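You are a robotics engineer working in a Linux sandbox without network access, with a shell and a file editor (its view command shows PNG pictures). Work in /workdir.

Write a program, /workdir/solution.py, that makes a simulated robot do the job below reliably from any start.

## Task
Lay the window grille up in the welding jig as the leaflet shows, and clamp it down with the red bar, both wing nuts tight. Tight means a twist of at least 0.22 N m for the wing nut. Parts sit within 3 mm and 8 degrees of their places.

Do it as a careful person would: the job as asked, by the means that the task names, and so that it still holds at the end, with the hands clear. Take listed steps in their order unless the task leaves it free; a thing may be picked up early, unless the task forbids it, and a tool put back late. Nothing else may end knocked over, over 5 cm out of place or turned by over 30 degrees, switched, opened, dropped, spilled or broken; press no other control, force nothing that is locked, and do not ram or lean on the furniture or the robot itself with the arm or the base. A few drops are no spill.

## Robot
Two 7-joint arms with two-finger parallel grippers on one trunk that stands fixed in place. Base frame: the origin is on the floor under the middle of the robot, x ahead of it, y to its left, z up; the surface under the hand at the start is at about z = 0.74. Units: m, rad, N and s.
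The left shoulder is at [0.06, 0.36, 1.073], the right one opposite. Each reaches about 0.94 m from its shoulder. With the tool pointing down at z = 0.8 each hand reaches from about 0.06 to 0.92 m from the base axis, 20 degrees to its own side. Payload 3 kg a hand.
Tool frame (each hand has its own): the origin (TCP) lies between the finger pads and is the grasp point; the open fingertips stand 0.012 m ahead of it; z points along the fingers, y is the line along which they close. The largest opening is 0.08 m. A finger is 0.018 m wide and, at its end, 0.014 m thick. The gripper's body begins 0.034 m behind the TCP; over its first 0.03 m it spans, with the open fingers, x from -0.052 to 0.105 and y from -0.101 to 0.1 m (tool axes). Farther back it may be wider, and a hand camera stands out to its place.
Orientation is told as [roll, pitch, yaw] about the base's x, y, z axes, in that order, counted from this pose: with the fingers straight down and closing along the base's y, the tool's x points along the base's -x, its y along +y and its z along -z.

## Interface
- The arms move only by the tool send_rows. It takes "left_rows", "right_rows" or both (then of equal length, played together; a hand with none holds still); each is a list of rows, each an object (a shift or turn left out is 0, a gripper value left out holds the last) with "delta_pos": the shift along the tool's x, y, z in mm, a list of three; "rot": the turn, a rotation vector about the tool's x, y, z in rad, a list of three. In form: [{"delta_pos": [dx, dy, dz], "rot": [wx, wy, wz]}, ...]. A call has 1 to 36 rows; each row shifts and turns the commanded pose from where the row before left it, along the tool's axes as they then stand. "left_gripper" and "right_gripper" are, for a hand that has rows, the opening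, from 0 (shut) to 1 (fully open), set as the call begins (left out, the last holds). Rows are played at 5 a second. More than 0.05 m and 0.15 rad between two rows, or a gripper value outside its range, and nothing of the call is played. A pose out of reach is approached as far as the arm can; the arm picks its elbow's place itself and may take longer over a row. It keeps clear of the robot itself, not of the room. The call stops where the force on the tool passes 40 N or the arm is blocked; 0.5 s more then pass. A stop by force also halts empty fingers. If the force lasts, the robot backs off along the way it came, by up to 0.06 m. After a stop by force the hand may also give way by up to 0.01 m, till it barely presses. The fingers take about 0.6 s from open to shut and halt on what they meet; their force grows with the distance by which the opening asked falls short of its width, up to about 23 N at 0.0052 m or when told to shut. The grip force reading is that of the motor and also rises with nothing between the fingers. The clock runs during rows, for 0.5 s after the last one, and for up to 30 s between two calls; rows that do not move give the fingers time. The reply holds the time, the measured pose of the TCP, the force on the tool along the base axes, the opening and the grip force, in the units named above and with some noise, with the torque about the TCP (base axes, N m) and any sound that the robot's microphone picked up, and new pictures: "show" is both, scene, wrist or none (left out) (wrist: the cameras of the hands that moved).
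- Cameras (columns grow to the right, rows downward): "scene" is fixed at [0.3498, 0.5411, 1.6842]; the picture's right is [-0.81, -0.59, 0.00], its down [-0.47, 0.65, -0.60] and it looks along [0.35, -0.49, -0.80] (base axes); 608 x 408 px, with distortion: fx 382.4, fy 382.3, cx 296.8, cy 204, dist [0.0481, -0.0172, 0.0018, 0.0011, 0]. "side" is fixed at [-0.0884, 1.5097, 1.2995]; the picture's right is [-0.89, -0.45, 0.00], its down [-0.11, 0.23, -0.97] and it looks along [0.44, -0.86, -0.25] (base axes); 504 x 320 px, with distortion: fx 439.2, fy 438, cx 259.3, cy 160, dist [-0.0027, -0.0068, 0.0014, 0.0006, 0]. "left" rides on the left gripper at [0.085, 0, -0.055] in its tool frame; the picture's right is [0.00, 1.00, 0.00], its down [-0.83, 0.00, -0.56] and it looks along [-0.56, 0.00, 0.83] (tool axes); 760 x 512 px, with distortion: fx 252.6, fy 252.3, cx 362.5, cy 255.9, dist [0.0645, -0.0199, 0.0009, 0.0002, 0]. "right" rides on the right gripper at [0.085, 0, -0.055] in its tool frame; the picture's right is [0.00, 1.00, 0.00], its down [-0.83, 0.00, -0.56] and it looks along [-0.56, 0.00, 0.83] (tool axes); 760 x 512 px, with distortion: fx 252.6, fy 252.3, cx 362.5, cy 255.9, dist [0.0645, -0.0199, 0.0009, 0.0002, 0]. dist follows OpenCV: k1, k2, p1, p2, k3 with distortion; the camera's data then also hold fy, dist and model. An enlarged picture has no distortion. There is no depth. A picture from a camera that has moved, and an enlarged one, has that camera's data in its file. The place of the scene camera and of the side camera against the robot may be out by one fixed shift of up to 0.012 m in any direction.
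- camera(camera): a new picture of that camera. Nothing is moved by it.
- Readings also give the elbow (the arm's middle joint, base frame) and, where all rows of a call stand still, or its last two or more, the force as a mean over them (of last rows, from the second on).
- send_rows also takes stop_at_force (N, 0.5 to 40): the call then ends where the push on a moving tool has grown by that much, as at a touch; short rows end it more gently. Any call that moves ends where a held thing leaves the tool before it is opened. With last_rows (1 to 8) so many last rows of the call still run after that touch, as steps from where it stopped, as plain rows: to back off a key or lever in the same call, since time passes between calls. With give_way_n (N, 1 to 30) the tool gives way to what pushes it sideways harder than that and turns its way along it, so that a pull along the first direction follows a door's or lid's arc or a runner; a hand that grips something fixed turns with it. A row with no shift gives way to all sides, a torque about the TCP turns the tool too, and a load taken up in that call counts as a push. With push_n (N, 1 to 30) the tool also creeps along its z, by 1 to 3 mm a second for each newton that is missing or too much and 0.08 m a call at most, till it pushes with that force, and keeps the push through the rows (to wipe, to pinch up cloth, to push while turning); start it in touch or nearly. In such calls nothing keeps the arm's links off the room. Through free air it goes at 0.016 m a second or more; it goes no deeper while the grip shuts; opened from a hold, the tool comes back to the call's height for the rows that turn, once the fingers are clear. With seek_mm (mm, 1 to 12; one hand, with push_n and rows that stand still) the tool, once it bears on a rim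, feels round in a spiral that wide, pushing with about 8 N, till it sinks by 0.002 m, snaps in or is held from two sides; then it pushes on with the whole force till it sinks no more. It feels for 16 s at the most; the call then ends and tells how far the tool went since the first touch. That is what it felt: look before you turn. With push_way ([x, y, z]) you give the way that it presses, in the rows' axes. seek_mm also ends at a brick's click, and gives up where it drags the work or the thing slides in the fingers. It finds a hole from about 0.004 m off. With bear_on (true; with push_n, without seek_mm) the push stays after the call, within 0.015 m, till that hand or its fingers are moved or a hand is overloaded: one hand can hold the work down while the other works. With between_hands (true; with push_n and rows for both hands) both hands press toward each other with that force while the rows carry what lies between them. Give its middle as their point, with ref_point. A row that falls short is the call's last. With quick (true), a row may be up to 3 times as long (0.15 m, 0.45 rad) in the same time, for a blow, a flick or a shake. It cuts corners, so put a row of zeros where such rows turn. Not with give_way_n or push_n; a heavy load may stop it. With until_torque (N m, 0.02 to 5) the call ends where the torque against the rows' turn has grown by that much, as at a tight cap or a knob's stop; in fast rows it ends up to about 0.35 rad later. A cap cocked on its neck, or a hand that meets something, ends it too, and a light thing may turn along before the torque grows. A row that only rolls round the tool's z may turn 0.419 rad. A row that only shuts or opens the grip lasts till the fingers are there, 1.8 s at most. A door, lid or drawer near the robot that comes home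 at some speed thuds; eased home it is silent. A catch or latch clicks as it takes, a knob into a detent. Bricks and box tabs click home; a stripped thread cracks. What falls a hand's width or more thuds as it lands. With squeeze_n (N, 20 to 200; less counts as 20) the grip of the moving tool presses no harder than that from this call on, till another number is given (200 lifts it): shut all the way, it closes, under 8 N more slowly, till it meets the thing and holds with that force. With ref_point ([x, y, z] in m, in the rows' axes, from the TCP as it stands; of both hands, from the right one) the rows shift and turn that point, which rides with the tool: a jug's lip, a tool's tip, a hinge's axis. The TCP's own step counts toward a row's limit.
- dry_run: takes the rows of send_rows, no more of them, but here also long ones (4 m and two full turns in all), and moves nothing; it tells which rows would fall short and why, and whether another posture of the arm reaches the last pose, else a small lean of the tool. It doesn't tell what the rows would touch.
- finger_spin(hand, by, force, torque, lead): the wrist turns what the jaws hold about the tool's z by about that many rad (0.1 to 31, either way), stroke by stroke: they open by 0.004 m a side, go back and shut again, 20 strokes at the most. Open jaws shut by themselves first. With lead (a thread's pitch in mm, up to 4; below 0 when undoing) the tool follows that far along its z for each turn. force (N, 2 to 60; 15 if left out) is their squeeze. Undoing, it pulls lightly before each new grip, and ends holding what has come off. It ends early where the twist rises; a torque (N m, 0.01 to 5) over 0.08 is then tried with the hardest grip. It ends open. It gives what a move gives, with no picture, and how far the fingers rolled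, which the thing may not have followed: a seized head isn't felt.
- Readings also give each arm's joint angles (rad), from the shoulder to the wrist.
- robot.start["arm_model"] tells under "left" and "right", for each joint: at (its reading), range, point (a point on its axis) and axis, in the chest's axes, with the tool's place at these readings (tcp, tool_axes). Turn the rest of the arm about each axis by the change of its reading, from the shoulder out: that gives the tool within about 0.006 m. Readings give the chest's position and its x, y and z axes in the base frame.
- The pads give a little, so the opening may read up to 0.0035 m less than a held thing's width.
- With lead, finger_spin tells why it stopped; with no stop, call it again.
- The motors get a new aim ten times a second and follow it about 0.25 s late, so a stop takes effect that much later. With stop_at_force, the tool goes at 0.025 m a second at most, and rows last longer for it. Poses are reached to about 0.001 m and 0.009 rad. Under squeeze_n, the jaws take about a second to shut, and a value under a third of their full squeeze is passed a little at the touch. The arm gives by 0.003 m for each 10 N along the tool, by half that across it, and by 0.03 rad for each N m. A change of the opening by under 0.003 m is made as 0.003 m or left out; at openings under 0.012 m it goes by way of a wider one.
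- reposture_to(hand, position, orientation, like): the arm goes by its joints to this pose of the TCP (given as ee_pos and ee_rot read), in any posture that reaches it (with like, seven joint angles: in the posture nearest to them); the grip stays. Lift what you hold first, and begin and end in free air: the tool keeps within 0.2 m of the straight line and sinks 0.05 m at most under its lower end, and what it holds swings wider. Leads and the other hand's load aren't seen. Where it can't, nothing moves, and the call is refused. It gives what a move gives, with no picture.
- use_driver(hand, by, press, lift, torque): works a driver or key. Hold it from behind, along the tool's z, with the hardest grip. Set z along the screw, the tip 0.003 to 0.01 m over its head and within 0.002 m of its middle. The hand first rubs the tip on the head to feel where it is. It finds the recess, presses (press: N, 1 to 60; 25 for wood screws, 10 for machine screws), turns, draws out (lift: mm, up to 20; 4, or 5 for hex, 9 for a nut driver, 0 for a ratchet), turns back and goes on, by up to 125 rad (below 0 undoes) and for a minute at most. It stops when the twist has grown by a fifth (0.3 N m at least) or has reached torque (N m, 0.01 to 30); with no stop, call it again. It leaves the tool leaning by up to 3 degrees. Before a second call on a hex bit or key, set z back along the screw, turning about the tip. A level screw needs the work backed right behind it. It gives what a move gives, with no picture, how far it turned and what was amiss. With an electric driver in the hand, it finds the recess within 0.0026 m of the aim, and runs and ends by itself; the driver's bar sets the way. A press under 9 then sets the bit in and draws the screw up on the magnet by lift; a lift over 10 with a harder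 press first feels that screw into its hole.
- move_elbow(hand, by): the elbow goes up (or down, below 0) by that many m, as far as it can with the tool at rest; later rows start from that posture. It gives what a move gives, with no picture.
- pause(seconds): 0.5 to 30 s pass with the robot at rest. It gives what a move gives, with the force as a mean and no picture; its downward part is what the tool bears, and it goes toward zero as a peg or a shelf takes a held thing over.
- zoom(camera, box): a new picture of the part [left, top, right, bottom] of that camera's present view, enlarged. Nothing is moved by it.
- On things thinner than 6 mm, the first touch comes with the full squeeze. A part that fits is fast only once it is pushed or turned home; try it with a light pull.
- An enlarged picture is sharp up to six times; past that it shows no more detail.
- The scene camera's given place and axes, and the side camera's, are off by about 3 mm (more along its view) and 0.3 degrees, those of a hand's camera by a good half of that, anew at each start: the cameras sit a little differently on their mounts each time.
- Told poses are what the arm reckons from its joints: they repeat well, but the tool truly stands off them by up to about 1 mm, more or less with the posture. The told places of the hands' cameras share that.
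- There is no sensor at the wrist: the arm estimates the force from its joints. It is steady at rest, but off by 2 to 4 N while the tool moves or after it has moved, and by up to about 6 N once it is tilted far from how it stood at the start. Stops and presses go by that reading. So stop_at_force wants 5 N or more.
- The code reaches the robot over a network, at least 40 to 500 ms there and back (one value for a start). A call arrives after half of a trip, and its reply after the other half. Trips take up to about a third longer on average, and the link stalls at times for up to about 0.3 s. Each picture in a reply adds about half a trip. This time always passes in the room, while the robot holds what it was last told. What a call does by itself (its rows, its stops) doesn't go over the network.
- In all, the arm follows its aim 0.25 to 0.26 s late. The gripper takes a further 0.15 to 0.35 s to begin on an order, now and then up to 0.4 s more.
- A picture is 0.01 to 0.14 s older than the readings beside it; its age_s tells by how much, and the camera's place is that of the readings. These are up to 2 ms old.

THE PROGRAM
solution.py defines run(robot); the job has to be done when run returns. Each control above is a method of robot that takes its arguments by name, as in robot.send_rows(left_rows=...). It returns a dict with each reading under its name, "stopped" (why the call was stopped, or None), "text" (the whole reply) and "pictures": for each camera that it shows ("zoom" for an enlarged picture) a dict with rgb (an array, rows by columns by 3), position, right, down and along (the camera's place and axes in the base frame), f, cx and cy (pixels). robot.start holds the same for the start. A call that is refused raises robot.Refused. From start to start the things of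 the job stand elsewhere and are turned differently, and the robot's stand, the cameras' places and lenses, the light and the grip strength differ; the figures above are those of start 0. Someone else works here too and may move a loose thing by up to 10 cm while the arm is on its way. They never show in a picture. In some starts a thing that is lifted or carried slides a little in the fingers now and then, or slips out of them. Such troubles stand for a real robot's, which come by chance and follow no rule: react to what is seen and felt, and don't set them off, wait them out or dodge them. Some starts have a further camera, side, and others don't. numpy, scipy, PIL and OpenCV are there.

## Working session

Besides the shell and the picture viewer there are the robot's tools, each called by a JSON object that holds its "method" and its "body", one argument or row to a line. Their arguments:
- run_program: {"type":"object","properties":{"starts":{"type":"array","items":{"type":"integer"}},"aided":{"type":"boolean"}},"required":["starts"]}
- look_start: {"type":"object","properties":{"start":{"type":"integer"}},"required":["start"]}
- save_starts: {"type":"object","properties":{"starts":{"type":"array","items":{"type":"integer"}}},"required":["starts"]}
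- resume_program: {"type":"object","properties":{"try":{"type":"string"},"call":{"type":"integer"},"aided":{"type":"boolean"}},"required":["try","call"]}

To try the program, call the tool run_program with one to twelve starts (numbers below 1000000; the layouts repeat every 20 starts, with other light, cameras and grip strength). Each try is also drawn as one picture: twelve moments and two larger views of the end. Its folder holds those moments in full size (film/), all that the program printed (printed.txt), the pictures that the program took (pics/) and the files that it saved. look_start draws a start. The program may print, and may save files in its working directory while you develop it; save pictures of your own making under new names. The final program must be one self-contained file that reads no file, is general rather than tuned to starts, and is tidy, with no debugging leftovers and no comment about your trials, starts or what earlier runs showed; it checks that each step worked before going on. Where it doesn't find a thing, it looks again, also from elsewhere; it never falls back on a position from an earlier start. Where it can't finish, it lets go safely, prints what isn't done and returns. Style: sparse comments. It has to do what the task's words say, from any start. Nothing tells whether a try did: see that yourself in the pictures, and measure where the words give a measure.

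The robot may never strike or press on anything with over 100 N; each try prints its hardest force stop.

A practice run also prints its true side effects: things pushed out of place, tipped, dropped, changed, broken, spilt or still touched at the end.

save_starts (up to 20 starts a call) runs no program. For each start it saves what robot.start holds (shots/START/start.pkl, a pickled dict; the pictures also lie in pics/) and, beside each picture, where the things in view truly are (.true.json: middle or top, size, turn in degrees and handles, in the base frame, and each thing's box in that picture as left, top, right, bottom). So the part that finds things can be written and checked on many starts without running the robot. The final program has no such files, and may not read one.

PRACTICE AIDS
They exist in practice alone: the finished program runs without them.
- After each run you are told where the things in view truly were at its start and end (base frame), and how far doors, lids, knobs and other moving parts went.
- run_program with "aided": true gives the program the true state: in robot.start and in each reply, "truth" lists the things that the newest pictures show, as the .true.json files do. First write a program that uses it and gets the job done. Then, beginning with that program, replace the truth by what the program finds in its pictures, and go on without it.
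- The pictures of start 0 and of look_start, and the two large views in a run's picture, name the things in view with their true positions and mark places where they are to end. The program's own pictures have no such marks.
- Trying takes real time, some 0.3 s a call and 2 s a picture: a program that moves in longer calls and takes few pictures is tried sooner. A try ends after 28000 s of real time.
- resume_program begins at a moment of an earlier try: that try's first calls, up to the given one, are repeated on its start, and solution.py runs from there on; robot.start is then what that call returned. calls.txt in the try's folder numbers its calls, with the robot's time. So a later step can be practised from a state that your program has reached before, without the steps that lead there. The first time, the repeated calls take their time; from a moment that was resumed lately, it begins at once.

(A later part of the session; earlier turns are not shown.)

```bash
cd /workdir && wc -l src/*.py && cat mk.sh build.sh x_test.py
```

```text
  303 src/10_shapes.py
  150 src/20_vision.py
  399 src/25_detect.py
  211 src/30_arm.py
  307 src/40_plan.py
  528 src/50_job.py
 1898 total
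#!/bin/sh
# mk.sh LIMIT [RUN CALL] [extra statement]
cd /workdir
if [ -z "$2" ]; then echo "def run(robot): go(Job(Spy(robot)),$1,True)" | cat x_dev.py - > x_test.py
else echo "def run(robot): j=Job(Spy(robot)); restore(j,'/workdir/runs/$2/state$3.pkl'); ${4:-pass}; go(j,$1)" | cat x_dev.py - > x_test.py; fi
sh build.sh x_test.py; python -c "import solution"
#!/bin/sh
cd /workdir; cat src/*.py > lib.py; cat lib.py $1 > solution.py


import pickle,time,traceback
np.set_printoptions(precision=1,suppress=True,linewidth=200)
def dump(name,obj): pickle.dump(obj,open(name+'.pkl','wb'))
def pack(v): return dict(rgb=v.rgb.astype(np.uint8),position=v.eye,right=v.pose[:3,0],down=v.pose[:3,1],along=v.pose[:3,2],f=v.focal[0],cx=v.centre[0]+.5,cy=v.centre[1]+.5,hidden=v.hidden)
class Spy:
    n=0; truth=[]; elbow=0
    def __init__(s,r): s.r=r; s.start=r.start; s.Refused=r.Refused
    def __getattr__(s,k):
        def f(**a):
            Spy.n+=1; r=getattr(s.r,k)(**a)
            if r.get('truth'): Spy.truth=r['truth']
            if 'right_elbow' in r:
                Spy.elbow=min(Spy.elbow,r['right_elbow'][1]); h='left' if 'left_rows' in a or a.get('hand')=='left' else 'right'
                builtins.print(Spy.n,k,h[0],r['time'],*[r[h+x] for x in ('_ee_pos','_ee_rot','_force','_torque','_width','_joint angles','_elbow')],r.get('stopped'),file=open('full.txt','a'))
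            if r.get('stopped') or 'reach' in r['text'] or 'sound' in r['text']: print(f'    #{Spy.n} !',[l.replace('the force on the tool changed by as much as was asked','touch').split('; the comm')[0][:130] for l in r['text'].split('\n') if 'reach' in l or 'stopped' in l or 'sound' in l])
            return r
        return f
def rel(A,B): return f'{(A[:3,3]-B[:3,3])*1e3}{turn_between(B,A)/DEG}'
def wrap(cls,name,after):
    f=getattr(cls,name)
    def g(self,*a,**k):
        r=f(self,*a,**k); t=after(self,r,*a,**k)
        if t: print(f'  #{Spy.n} {name}',t)
        return r
    setattr(cls,name,g)
def desc(p):
    if not p: return 'none'
    H=p.hold
    return f'{p.arm.name[0]} c{p.cost:.1f} at{p.part.at*1e3} t{tilt_of(p.part.pose)/DEG:.0f} g{p.grip.point[0]:.0f}/{p.grip.angle:.0f}/{p.grip.width:.0f} o{p.opening*1e3:.0f} tcp{H[2,3]*1e3:.0f} p{np.arcsin(H[2,0])/DEG:.0f} roll{tilt_of(p.goal)/DEG:.0f} sl{p.arm.slack(p.goal@H)*1e3:.0f}'
def draw(v,things,name):
    im=(255*(v.rgb[:,:,::-1]/255)**.7).astype(np.uint8).copy()
    for sh,T in things:
        for u in v.project(apply(T,sh.points[sh.seen_from(apply(inv(T),v.eye))])): cv2.circle(im,tuple(np.round(np.clip(u,-9,2000)*4).astype(int).tolist()),4,(0,0,255),-1,shift=2)
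    cv2.putText(im,name,(5,22),0,.8,(0,255,255),2); cv2.imwrite(name+'.jpg',im)
def note(view,shape,guess,found): draw(view,[(shape,found)],view.file); dump(view.file,dict(pack(view),shape=shape.name,guess=guess,found=found))
_track=track; quiet=[0]
def track(shape,poses,view,*a,**k):
    r=_track(shape,poses,view,*a,**k)
    if not quiet[0]: print(f'  #{Spy.n} track {r.score:.2f}',rel(r.pose,poses[len(poses)//2])); note(view,shape,poses[len(poses)//2],r.pose)
    return r
_again=find_again
def find_again(part,view):
    quiet[0]=1; r=_again(part,view); quiet[0]=0
    print(f'  #{Spy.n} again {r.score:.2f}',rel(r.pose,part.pose),true_of(part.shape,part.at)); note(view,part.shape,part.pose,r.pose); return r
_correct=Arm.correct
def correct(self,view,error): Spy.corr=rel(error@flat(*self.tool[:3,3]),flat(*self.tool[:3,3])); _correct(self,view,error)
Arm.correct=correct
def a_look(s,v,*a,**k): Spy.view=v; v.file=f'o{Spy.n:04d}'
wrap(Arm,'look',a_look)
def true_of(shape,at):
    c=[t for t in Spy.truth if shape.name in t['name']]
    if not c: return ''
    t=min(c,key=lambda t:norm(t['centre']-at)); return f"true {t['centre']} y{t['yaw']} t{t['tilt']}"
def a_inspect(s,r,arm,shape,place):
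    p=r[0]
    draw(Spy.view,[(shape,p.pose)],f'o{Spy.n:04d}'); dump(f'o{Spy.n:04d}',dict(pack(Spy.view),shape=shape.name,guess=place,found=p.pose)); return f'{r[1]*1e3:.1f} {p.score:.2f} {rel(p.pose,place)} '+true_of(shape,p.at)
def a_observe(s,r,spot,*a):
    draw(Spy.view,[(p.shape,p.pose) for p in s.loose],f'o{Spy.n:04d}'); dump(f'o{Spy.n:04d}',dict(pack(Spy.view),jig=s.jig,placed=[(p.shape.name,p.pose) for p in s.placed]))
    return ' '.join(f'{p.shape.name[:2]}{p.score*100:.0f}'+(f'/t{tilt_of(p.pose)/DEG:.0f}' if tilt_of(p.pose)>.02 else '') for p in s.loose)
wrap(Job,'inspect',a_inspect); wrap(Job,'observe',a_observe)
wrap(Job,'register',lambda s,r,*a: f'{r.score:.2f} n{r.count} {rel(r.pose,s.jig)}' if r.score<.7 or r.count<80 or norm(r.pose[:3,3]-s.jig[:3,3])>.0015 else '')
_pick=Job.pick
def pick(s,plan): print(f'  #{Spy.n} pick',desc(plan),'to',plan.goal[:2,3]*1e3); _pick(s,plan)
Job.pick=pick
wrap(Arm,'grip',lambda s,r,o: f'{s.width*1e3:.1f}' if o==0 else '')
wrap(Job,'lower',lambda s,r,arm,final,*a: f'{r} {rel(arm.tool,final)} F{arm.force} w{arm.width*1e3:.1f} partz {((arm.tool@arm.load.pose)[2,3]-s.jig[2,3])*1e3:.1f}')
def state(j): return dict(n=Spy.n,jig=j.jig,cloth=j.cloth,loose=[(p.shape.name,p.pose,p.score,getattr(p.view,'file',None)) for p in j.loose],placed=[(p.shape.name,p.pose,p.score) for p in j.placed],arms=[(a.mount,a.frame,a.bias) for a in j.arms])
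def restore(j,f):
    d=pickle.load(open(f,'rb')); N={s.name:s for s in SHAPES}; j.jig,j.cloth=d['jig'],d['cloth']; Spy.n+=d['n']
    def vw(o):
        import glob,os
        fs=[g for g in sorted(glob.glob('/workdir/runs/*_'+f.split('/')[-2].split('_')[1]+f'/{o}.pkl')) if os.path.dirname(g)<=os.path.dirname(f)]
        p=pickle.load(open(fs[-1],'rb')); v=View(p); v.hidden=p['hidden']; v.file=o; return v
    j.loose,j.placed=([Part(N[e[0]],e[1],e[2],vw(e[3]) if len(e)>3 and e[3] else None) for e in d[k]] for k in ('loose','placed'))
    for a,(m,f,b) in zip(j.arms,d['arms']): a.mount,a.frame,a.bias=m,f,b; a.read(a.reply)
_fill=Job.fill
def fill(s,shape,place):
    print(f'#{Spy.n} == {len(s.placed)} {shape.name} cpu{time.process_time():.0f}'); dump(f'state{Spy.n}',state(s)); _fill(s,shape,place)
Job.fill=fill
def go(j,limit,survey=False):
    count=[0]; _init=Mishap.__init__
    def init(s,what,spot=None):
        count[0]+=1
        if count[0]>limit: raise Unfinished(what)
        _init(s,what,spot)
    Mishap.__init__=init
    try:
        if survey: j.survey()
        j.assemble(); j.clear_hands(); print('DONE',Spy.n,'mishaps',count[0],f'elbow {Spy.elbow-j.jig[1,3]+.605:.3f} cpu {time.process_time():.0f}')
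    except Exception as e: dump(f'state{Spy.n}',state(j)); print('UNFINISHED',Spy.n,repr(e),'' if isinstance(e,Unfinished) else traceback.format_exc()[-600:])
_tighten=Job.tighten
def tighten(s,place): print(f'#{Spy.n} == tighten'); dump(f'state{Spy.n}',state(s)); _tighten(s,place)
Job.tighten=tighten
wrap(Arm,'reposture',lambda s,r,q:f'{s.angles}')
wrap(Job,'shove',lambda s,r,*a:'done')
wrap(Job,'review',lambda s,r,*a:f'{len(s.placed)}')
import builtins
def print(*a):
    builtins.print(*a,file=open('log.txt','a'))
    if str(a[0]).startswith(('DONE','UNFIN')): builtins.print(*a)
def run(robot): go(Job(Spy(robot)),12,True)
```

```bash
cd /workdir && cat src/10_shapes.py src/20_vision.py
```

```text
"""Lays the window grille up in the welding jig and clamps it down.

Poses are 4x4 matrices in the base frame. The jig's frame sits on its plate in the middle of the
grille, x toward the spear tips. Shapes are drawn in millimetres; everything else is in metres.
"""
import collections
import contextlib
import functools
import itertools
from dataclasses import dataclass

import cv2
import numpy as np
from scipy.interpolate import CubicSpline
from scipy.spatial import ConvexHull
from scipy.spatial.transform import Rotation

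MM = 1e-3
DEG = np.pi / 180
UP = np.array([0.0, 0.0, 1.0])


# ---------------------------------------------------------------- poses

def pose(shift=(0, 0, 0), turn=(0, 0, 0)):
    T = np.eye(4)
    T[:3, :3] = cv2.Rodrigues(np.asarray(turn, float))[0]
    T[:3, 3] = shift
    return T


def flat(x, y, z, yaw=0.0):
    return pose((x, y, z), (0, 0, yaw))


def inv(T):
    return np.linalg.inv(T)


def apply(T, points):
    return np.asarray(points) @ T[:3, :3].T + T[:3, 3]


def apply_each(poses, points):
    return points @ np.swapaxes(poses[..., :3, :3], -1, -2) + poses[..., None, :3, 3]


def moved(T, shift=(0, 0, 0), turn=(0, 0, 0)):
    """T turned about its own origin and shifted, both along the axes that it is given in."""
    out = pose(turn=turn) @ T
    out[:3, 3] = T[:3, 3] + shift
    return out


def raised(T, height):
    return moved(T, UP * height)


def turn_between(A, B):
    return Rotation.from_matrix(B[:3, :3] @ A[:3, :3].T).as_rotvec()


def yaw_of(T):
    return np.arctan2(T[1, 0], T[0, 0])


def norm(v):
    return np.linalg.norm(v, axis=-1)


def unit(v):
    return v / np.maximum(norm(v), 1e-12)[..., None]


def lean_onto(a, b):
    """The shortest turn that takes direction a to direction b."""
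    axis = np.cross(a, b)
    if norm(axis) < 1e-9 and np.dot(a, b) < 0:
        return unit(np.cross(a, [0.0, 1.0, 0.01])) * np.pi
    return unit(axis) * np.arctan2(norm(axis), np.dot(a, b))


def lattice(*axes):
    return np.stack(np.meshgrid(*axes, indexing='ij'), -1).reshape(-1, len(axes)).astype(float)


# ---------------------------------------------------------------- shapes

def rectangle(x0, x1, y0, y1):
    return np.array([(x0, y0), (x1, y0), (x1, y1), (x0, y1)], float)


def circle(radius, x=0.0, y=0.0, n=48):
    a = np.linspace(0, 2 * np.pi, n, endpoint=False)
    return np.c_[x + radius * np.cos(a), y + radius * np.sin(a)]


def along_line(line, spacing, closed=True):
    """Evenly spaced points on a polyline and their tangents; corners are left out."""
    line = np.vstack([line, line[:1]]) if closed else np.asarray(line, float)
    s = np.r_[0, np.cumsum(norm(np.diff(line, axis=0)))]
    at = np.arange(spacing / 2, s[-1], spacing)
    before, here, after = (np.c_[np.interp(at + d, s, line[:, 0]), np.interp(at + d, s, line[:, 1])]
                           for d in (-0.5 * MM, 0, 0.5 * MM))
    straight = (unit(here - before) * unit(after - here)).sum(1) > 0.95
    return here[straight], unit(after - before)[straight]


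def at_height(points, z):
    return np.c_[points, np.full(len(points), z)]


class Prism:
    """An outline with holes, extruded from z0 to z1."""
    CELL = 0.25 * MM

    def __init__(self, loops, z0, z1, frame=np.eye(4), sharp=True):
        self.loops = [np.asarray(loop, float) * MM for loop in loops]
        self.z0, self.z1, self.frame, self.sharp = z0 * MM, z1 * MM, frame, sharp
        self.into = inv(frame)
        self.low, self.high = self.loops[0].min(0) - 10 * MM, self.loops[0].max(0) + 10 * MM
        inside = np.zeros(np.ceil((self.high - self.low) / self.CELL).astype(int)[::-1] + 2, np.uint8)
        cv2.fillPoly(inside, [np.round((loop - self.low) / self.CELL * 16).astype(np.int32)
                              for loop in self.loops], 1, shift=4)
        depth = np.maximum(cv2.distanceTransform(inside, cv2.DIST_L2, 5) - 1, 0)
        self.field = (cv2.distanceTransform(1 - inside, cv2.DIST_L2, 5) - depth) * self.CELL

    def distance(self, points):
        q = apply(self.into, points)
        near = np.clip(q[..., :2], self.low, self.high)
        cell = ((near - self.low) / self.CELL + 0.5).astype(int)
        sideways = self.field[cell[..., 1], cell[..., 0]] + np.abs(near - q[..., :2]).max(-1)
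        return np.maximum(sideways, np.maximum(self.z0 - q[..., 2], q[..., 2] - self.z1))

    def rims(self, z):
        return [apply(self.frame, at_height(loop, z)) for loop in self.loops]

    def skin(self, spacing):
        across = lattice(*(np.arange(a, b, spacing) for a, b in zip(self.low, self.high)))
        across = across[self.distance(apply(self.frame, at_height(across, (self.z0 + self.z1) / 2))) < 0]
        around = np.vstack([np.linspace(a, b, int(norm(b - a) / spacing) + 1, endpoint=False)
                            for loop in self.loops for a, b in zip(loop, np.roll(loop, 1, 0))])
        levels = np.linspace(self.z0, self.z1, int((self.z1 - self.z0) / spacing) + 2)
        return apply(self.frame, np.vstack([at_height(around, z) for z in levels]
                                           + [at_height(across, z) for z in (self.z0, self.z1)]))

    def edges(self, spacing):
        """Rows of point, tangent and the normals of the two faces that meet there."""
        rows = []
        for k, loop in enumerate(self.loops):
            turned = np.sign(cv2.contourArea(np.float32(loop / MM), True)) * (-1 if k else 1)
            sides = np.roll(loop, -1, 0) - loop
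            if len(loop) > 12:
                p, t = along_line(loop, spacing)
            else:
                counts = np.ceil(3 * np.sqrt(norm(sides) / spacing)).astype(int)
                p = np.vstack([a + d * (np.arange(n)[:, None] + 1) / (n + 1) for a, d, n in zip(loop, sides, counts)])
                t = np.repeat(unit(sides), counts, 0)
                faces = np.cross(at_height(unit(sides), 0), UP) * turned
                for corner, a, b in zip(loop, faces, np.roll(faces, 1, 0)):
                    if np.cross(b, a)[2] * turned > 0.7:
                        rows += [[(np.r_[corner, z], UP, a, b)] for z in np.linspace(self.z0, self.z1, 7)[1:-1]]
            t = at_height(t, 0)
            for z, cap in ((self.z0, -UP), (self.z1, UP)):
                rows.append(np.stack([at_height(p, z), t, np.cross(t, UP) * turned, np.tile(cap, (len(p), 1))], 1))
        rows = np.vstack(rows) @ self.frame[:3, :3].T
        rows[:, 0] += self.frame[:3, 3]
        return rows


class Marks:
    """Points on lines that a camera can find: edges, or with ridge set, bright strokes."""

    def __init__(self, points, tangents, ridge=False):
        self.points, self.tangents = points, tangents
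        self.ridge = np.broadcast_to(ridge, len(points))

    def seen_from(self, eye):
        return np.ones(len(self.points), bool)

    def outline_from(self, eye):
        return np.ones(len(self.points), bool)


class Shape(Marks):
    """A part: its prisms, its colour and the turns that leave it looking the same."""

    def __init__(self, name, colour, prisms, symmetries, spacing=2.0):
        self.name, self.colour, self.prisms, self.symmetries = name, colour, prisms, symmetries
        edges = np.vstack([prism.edges(spacing * MM) for prism in prisms if prism.sharp])
        edges = edges[self.distance(edges[:, 0] + edges[:, 2] * MM - edges[:, 3] * MM) > 0]
        super().__init__(edges[:, 0], edges[:, 1])
        self.faces = edges[:, 2:]
        self.corners = np.vstack([rim for p in prisms for z in (p.z0, p.z1) for rim in p.rims(z)])
        self.low, self.high = self.corners.min(0), self.corners.max(0)
        self.radius = norm(self.corners).max()
        grid = lattice(*(np.arange(a + 0.7 * MM, b, 1.5 * MM) for a, b in zip(self.low, self.high)))
        self.body = grid[self.distance(grid) < -0.5 * MM]
        self.skin = np.vstack([prism.skin(1.4 * MM) for prism in prisms])
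        self.sparse = self.body[np.random.default_rng(0).permutation(len(self.body))[:150]]

    def distance(self, points):
        return np.min([prism.distance(points) for prism in self.prisms], axis=0)

    def seen_from(self, eye):
        steps = np.array([1, 2, 3.5, 5, 7, 9, 11, 13, 16, 20]) * MM
        rays = self.points[:, None] + unit(eye - self.points)[:, None] * steps[:, None]
        return self.distance(rays).min(1) > -0.3 * MM

    def outline_from(self, eye):
        return (self.faces * (eye - self.points)[:, None]).sum(2).min(1) < 0


def turns(about_z, about_x=1, about_y=1):
    return [pose(turn=(0, 0, 2 * np.pi * i / about_z)) @ pose(turn=(2 * np.pi * j / about_x, 0, 0))
            @ pose(turn=(0, 2 * np.pi * k / about_y, 0))
            for k in range(about_y) for j in range(about_x) for i in range(about_z)]


def scroll_line():
    half = np.array([(0, 26.5), (21.0, 21.75), (34.45, 10.7), (40.15, -3.75), (34.7, -19.95), (21.3, -26.45),
                     (7.5, -19.95), (3.4, -6.15), (8.7, 3.35), (17.0, 6.4), (24.55, 3.85), (27.6, -0.75),
                     (28.05, -4.0)])
    line = np.vstack([half[:0:-1] * [-1, 1], half])
    s = np.r_[0, np.cumsum(norm(np.diff(line, axis=0)))]
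    return CubicSpline(s, line)(np.linspace(0, s[-1], 110))


def strip(line, width):
    side = unit(np.gradient(line, axis=0)) @ [[0, 1], [-1, 0]] * width / 2
    return np.vstack([line + side, (line - side)[::-1]])


def bar(x0, x1, sharp=True, bevel=0.0):
    return Prism([rectangle(x0, x1, bevel - 6, 6 - bevel)], -6, 6, sharp=sharp)


def mirrored(half):
    return np.vstack([half, np.array(half)[::-1] * [1, -1]])


SCROLL_LINE = scroll_line()
SPEAR_OUTLINE = np.array([(-20, -6), (-8, -6), (0, -12), (20, 0), (0, 12), (-8, 6), (-20, 6)], float)
CLAMP_OUTLINE = mirrored([(-142, -7), (-140.8, -9.8), (-138, -11), (138, -11), (140.8, -9.8), (142, -7)])
WING = np.array([(7.5, -4), (15, -1), (20, 7), (20, 13), (17, 16), (13, 15), (7.5, 6)])
STUD_SPAN, STUD_HEIGHT = 130.1, 32
THREAD_TRAVEL, THREAD_LEAD = 6.5 * MM, 1.25 * MM

RAIL = Shape('long rail', 'iron', [bar(-109.5, 109.5, bevel=0.2)], turns(2, 4), 1.2)
PLAIN = Shape('plain bar', 'iron', [bar(-84, 84, bevel=0.2)], turns(2, 4), 1.2)
TWISTED = Shape('twisted bar', 'iron', [bar(-84, -50), bar(-50, 50, False), bar(50, 84)], turns(2, 4))
SCROLL = Shape('scroll', 'iron', [Prism([strip(SCROLL_LINE, 3)], -6, 6)], turns(1, 1, 2), 2.5)
RING = Shape('ring', 'iron', [Prism([circle(27.6), circle(24.8)], -5.6, 5.6)], turns(24, 2))
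DIAMOND = Shape('diamond', 'brass', [Prism([circle(27.6, n=4), circle(23.4, n=4)], -6, 6)], turns(4, 2), 1.5)
SPEAR = Shape('spear tip', 'brass', [Prism([SPEAR_OUTLINE], -6, 6)], turns(1, 2))
CLAMP = Shape('clamp bar', 'red', [Prism([CLAMP_OUTLINE, circle(4.5, -STUD_SPAN), circle(4.5, STUD_SPAN)], -4, 4)],
              turns(2, 2), 1.2)
NUT = Shape('wing nut', 'steel', [Prism([circle(8.85), circle(4.3)], -5.6, 5.6)]
            + [Prism([WING * [s, 1]], -2.2, 2.2, pose(turn=(np.pi / 2, 0, 0))) for s in (1, -1)], turns(2))
BARS = (CLAMP, RAIL, PLAIN, TWISTED)
SHAPES = BARS + (SCROLL, RING, DIAMOND, SPEAR, NUT)

# The leaflet's steps, in order: the part and its places (x, y, z in mm, yaw in degrees) in the jig.
LEAFLET = [
    (RAIL, [(90.5, 0, 6, 90), (-90.5, 0, 6, 90)]),
    (PLAIN, [(0, -103.5, 6, 0), (0, 103.5, 6, 0)]),
    (TWISTED, [(0, -34.5, 6, 0), (0, 34.5, 6, 0)]),
    (SCROLL, [(42.2, -69, 6, 180), (-42.2, -69, 6, 180), (42.2, 69, 6, 0), (-42.2, 69, 6, 0)]),
    (RING, [(56.3, 0, 6, 0), (-56.3, 0, 6, 0)]),
    (DIAMOND, [(0, 0, 6, 0)]),
    (SPEAR, [(117, -34.5, 6, 0), (117, 34.5, 6, 0)]),
    (CLAMP, [(0, 0, 16, 90)]),
    (NUT, [(0, -STUD_SPAN, 26, 0), (0, STUD_SPAN, 26, 0)]),
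]

PINS = MM * np.array(sorted(
    {(i * x, j * y) for i in (1, -1) for j in (1, -1)
     for x, y in [(18, 0), (35.2, 0), (81, 25), (81, 44), (81, 94), (81, 113), (90.5, 113), (100, 80)]}
    | {(x, j * y) for j in (1, -1) for x, y in [(102.5, 25), (102.5, 44), (131.8, 27), (131.8, 42)]}))
STUDS = MM * np.array([(0, -STUD_SPAN), (0, STUD_SPAN)])
PLATE = MM * np.array([(-108, -148), (143, 148)])
BOARD = MM * np.array([(-142.5, -430), (177.5, 430)])
BOARD_TOP, TABLE_TOP = -6 * MM, -16 * MM
SIDE_WALL, BACK_WALL = -0.585, 0.37
LEAFLET_FOOT, LEAFLET_HALF_WIDTH = 185 * MM, 212 * MM
POSTS = ([Prism([circle(3, *p / MM, n=12)], 0, 8) for p in PINS]
         + [Prism([circle(4, *p / MM, n=12)], 0, STUD_HEIGHT) for p in STUDS])
LEAFLET_AREA = Prism([rectangle(182, 330, -218, 218)], -16, 10)


def jig_marks():
    """The drawing on the plate."""
    lines = [(circle(25.5, n=4), True)]
    for i in (1, -1):
        lines += [([(-83, i * y), (83, i * y)], False) for y in (34.5, 103.5)]
        lines += [([(i * 90.5, -108), (i * 90.5, 108)], False), (circle(26.5, i * 56.3), True),
                  (SPEAR_OUTLINE + [117, i * 34.5], True)]
        lines += [((SCROLL_LINE + [x, 69]) * [1, i], False) for x in (42.2, -42.2)]
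    points, tangents = zip(*(along_line(np.array(line) * MM, 3 * MM, closed) for line, closed in lines))
    return Marks(at_height(np.vstack(points), 0.5 * MM), at_height(np.vstack(tangents), 0), ridge=True)


DRAWING = jig_marks()


# ---------------------------------------------------------------- vision

class View:
    """A picture with its camera; mount corrects the camera's told pose."""

    def __init__(self, picture, mount=np.eye(4)):
        self.rgb = np.ascontiguousarray(picture['rgb'], np.float32)
        axes = np.c_[picture['right'], picture['down'], picture['along']]
        self.pose = pose(picture['position'], Rotation.from_matrix(axes).as_rotvec()) @ mount
        self.focal = np.array([picture['f'], picture.get('fy', picture['f'])])
        self.centre = np.array([picture['cx'], picture['cy']]) - 0.5
        self.dist = picture.get('dist')
        self.size = np.array(self.rgb.shape[1::-1])
        self.log = np.log(cv2.GaussianBlur(self.rgb, (0, 0), 0.8) + 20)
        self.slope = [cv2.Sobel(self.log, -1, i, 1 - i, scale=1 / 8) for i in (1, 0)]
        self.hidden = self.blank()

    @property
    def eye(self):
        return self.pose[:3, 3]

    def blank(self):
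        return np.zeros(self.rgb.shape[:2], np.uint8)

    def project(self, points):
        q = (np.asarray(points) - self.eye) @ self.pose[:3, :3]
        p = np.clip(q[..., :2] / np.maximum(q[..., 2:], 5 * MM), -20, 20)
        if self.dist is not None:
            k1, k2, p1, p2, k3 = self.dist
            r2 = np.minimum((p ** 2).sum(-1, keepdims=True), 4)
            p = p * (1 + k1 * r2 + k2 * r2 ** 2 + k3 * r2 ** 3 + 2 * (p @ [p2, p1])[..., None]) + r2 * [p2, p1]
        return p * self.focal + self.centre

    def on_level(self, pixels, z):
        p = (np.asarray(pixels) - self.centre) / self.focal
        ray = p @ self.pose[:3, :2].T + self.pose[:3, 2]
        return self.eye + ray * (z - self.eye[2]) / np.minimum(ray[..., 2:], -1e-3)

    def scale(self, point):
        """Pixels per metre."""
        return self.focal[0] / np.maximum((point - self.eye) @ self.pose[:3, 2], 0.02)

    def shows(self, pixels, hidden=None):
        inside = ((pixels > 3) & (pixels < self.size - 4)).all(-1)
        cell = np.where(inside[..., None], pixels + 0.5, 0).astype(int)
        return inside & ((self.hidden if hidden is None else hidden)[cell[..., 1], cell[..., 0]] == 0)

    def cover(self, things, margin=0):
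        """The pixels that these (prisms, pose) pairs cover."""
        mask = self.blank()
        for prisms, T in things:
            for prism in prisms:
                low, high = ([np.round(self.project(apply(T, rim)) * 4).astype(np.int32) for rim in prism.rims(z)]
                             for z in (prism.z0, prism.z1))
                for cap in (low, high):
                    cv2.fillPoly(mask, cap, 1, shift=2)
                for a, b in zip(low, high):
                    for quad in np.stack([a, b, np.roll(b, 1, 0), np.roll(a, 1, 0)], 1):
                        cv2.fillConvexPoly(mask, quad, 1, shift=2)
        return cv2.dilate(mask, np.ones((2 * margin + 1,) * 2, np.uint8))


def sample(image, pixels):
    """The image's values at an (n, m, 2) array of pixels."""
    return cv2.remap(image, np.ascontiguousarray(pixels, np.float32), None, cv2.INTER_LINEAR)


Lines = collections.namedtuple('Lines', 'chosen pixels normal scale reach offset strength')


def find_lines(marks, T, view, hidden, span):
    """Looks across each visible mark for its line in the picture."""
    keep = marks.seen_from(apply(inv(T), view.eye)) & view.shows(view.project(apply(T, marks.points)), hidden)
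    if keep.sum() < 3:
        return None
    points, ridge = marks.points[keep], marks.ridge[keep]
    world = apply(T, points)
    pixels = view.project(world)
    tangent = unit(view.project(apply(T, points + marks.tangents[keep] * 0.1 * MM)) - pixels)
    normal = tangent @ [[0, 1], [-1, 0]]
    scale = view.scale(world)
    reach = np.maximum(span * scale, 2.0)
    steps = np.linspace(-1, 1, 2 * int(np.clip(reach.max(), 5, 30)) + 1)
    probe = pixels[:, None] + normal[:, None] * (reach[:, None] * steps)[..., None]
    probes = [probe + (tangent * k * np.maximum(0.4 * MM * scale, 0.7)[:, None])[:, None] for k in (-1, 0, 1)]
    gx, gy = (sum(sample(g, p) for p in probes) / 3 for g in view.slope)
    nx, ny = normal.T[:, :, None, None]
    response = norm(gx * nx + gy * ny) - norm(gy * nx - gx * ny)
    if ridge.any():
        side = (normal * np.maximum(0.7 * MM * scale, 1.5)[:, None])[:, None]
        red = np.ascontiguousarray(view.log[..., 0])
        left, middle, right = (sum(sample(red, p + k * side) for p in probes) / 3 for k in (-1, 0, 1))
        response = np.where(ridge[:, None], (middle - (left + right) / 2 - 0.4 * np.abs(left - right)) / 4, response)
    a, b, c = response[:, :-2], response[:, 1:-1], response[:, 2:]
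    peaks = (b >= a) & (b > c) & (b > 0.014)
    best = np.where(peaks, np.sqrt(np.abs(b)) * np.exp(-1.2 * steps[1:-1] ** 2), 0).argmax(1)
    rows = np.arange(len(best))
    a, b, c = a[rows, best], b[rows, best], c[rows, best]
    offset = (steps[best + 1] + (steps[1] - steps[0]) * (a - c) / np.minimum(2 * (a - 2 * b + c), -1e-9)) * reach
    found = peaks[rows, best]
    offset = np.where(found, offset, reach)
    return Lines(keep, pixels + normal * offset[:, None], normal, scale, reach, offset, found * np.clip(b / 0.04, 0, 1))


@dataclass
class Fit:
    pose: np.ndarray
    score: float
    count: int


def fit(marks, T, views, sigma, spans=(2.5, 1.2, 0.7), hidden=None, prior=None):
    """Fits a pose to the lines in the views.

    sigma tells how far it may stray from the prior: mm along and degrees about the base's axes.
    The score is the share of the visible marks that lie on a line.
    """
    prior = T if prior is None else prior
    hidden = hidden or [view.hidden for view in views]
    stiffness = np.diag(1 / (np.array(sigma) * np.repeat([MM, DEG], 3)) ** 2)
    for span in spans:
        seen = [(view, find_lines(marks, T, view, mask, span * MM)) for view, mask in zip(views, hidden)]
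        for slack in (1.0, 0.6, 0.35, 0.25):
            A = stiffness.copy()
            b = stiffness @ np.r_[prior[:3, 3] - T[:3, 3], turn_between(T, prior)]
            for view, lines in seen:
                if lines is None:
                    continue
                chosen, target, normal, scale, reach, _, strength = lines
                world = apply(T, marks.points[chosen])
                pixels = view.project(world)
                miss = ((target - pixels) * normal).sum(1)
                nudged = view.project(world[:, None] + np.eye(3) * 0.1 * MM) - pixels[:, None]
                J = (nudged * normal[:, None]).sum(2) / (0.1 * MM)
                J = np.c_[J, np.cross(world - T[:3, 3], J)]
                weight = strength / (1 + (miss / (slack * reach)) ** 2) ** 2 / (1.5 ** 2 + (0.3 * MM * scale) ** 2)
                A += (J.T * weight) @ J
                b += (J.T * weight) @ miss
            step = np.linalg.solve(A, b)
            T = moved(T, step[:3], step[3:])
    hits, due, count = 0.0, 1e-6, 0
    for view, mask in zip(views, hidden):
        lines = find_lines(marks, T, view, mask, 0.6 * MM)
        if lines is not None:
            hit = (np.abs(lines.offset) < 0.6 * lines.reach) * np.minimum(2 * lines.strength, 1)
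            outline = marks.outline_from(apply(inv(T), view.eye))[lines.chosen]
            hits, due, count = hits + hit.sum(), due + np.where(outline, 1, 0.3 + 0.7 * hit).sum(), count + len(hit)
    return Fit(T, hits / due, count)
```

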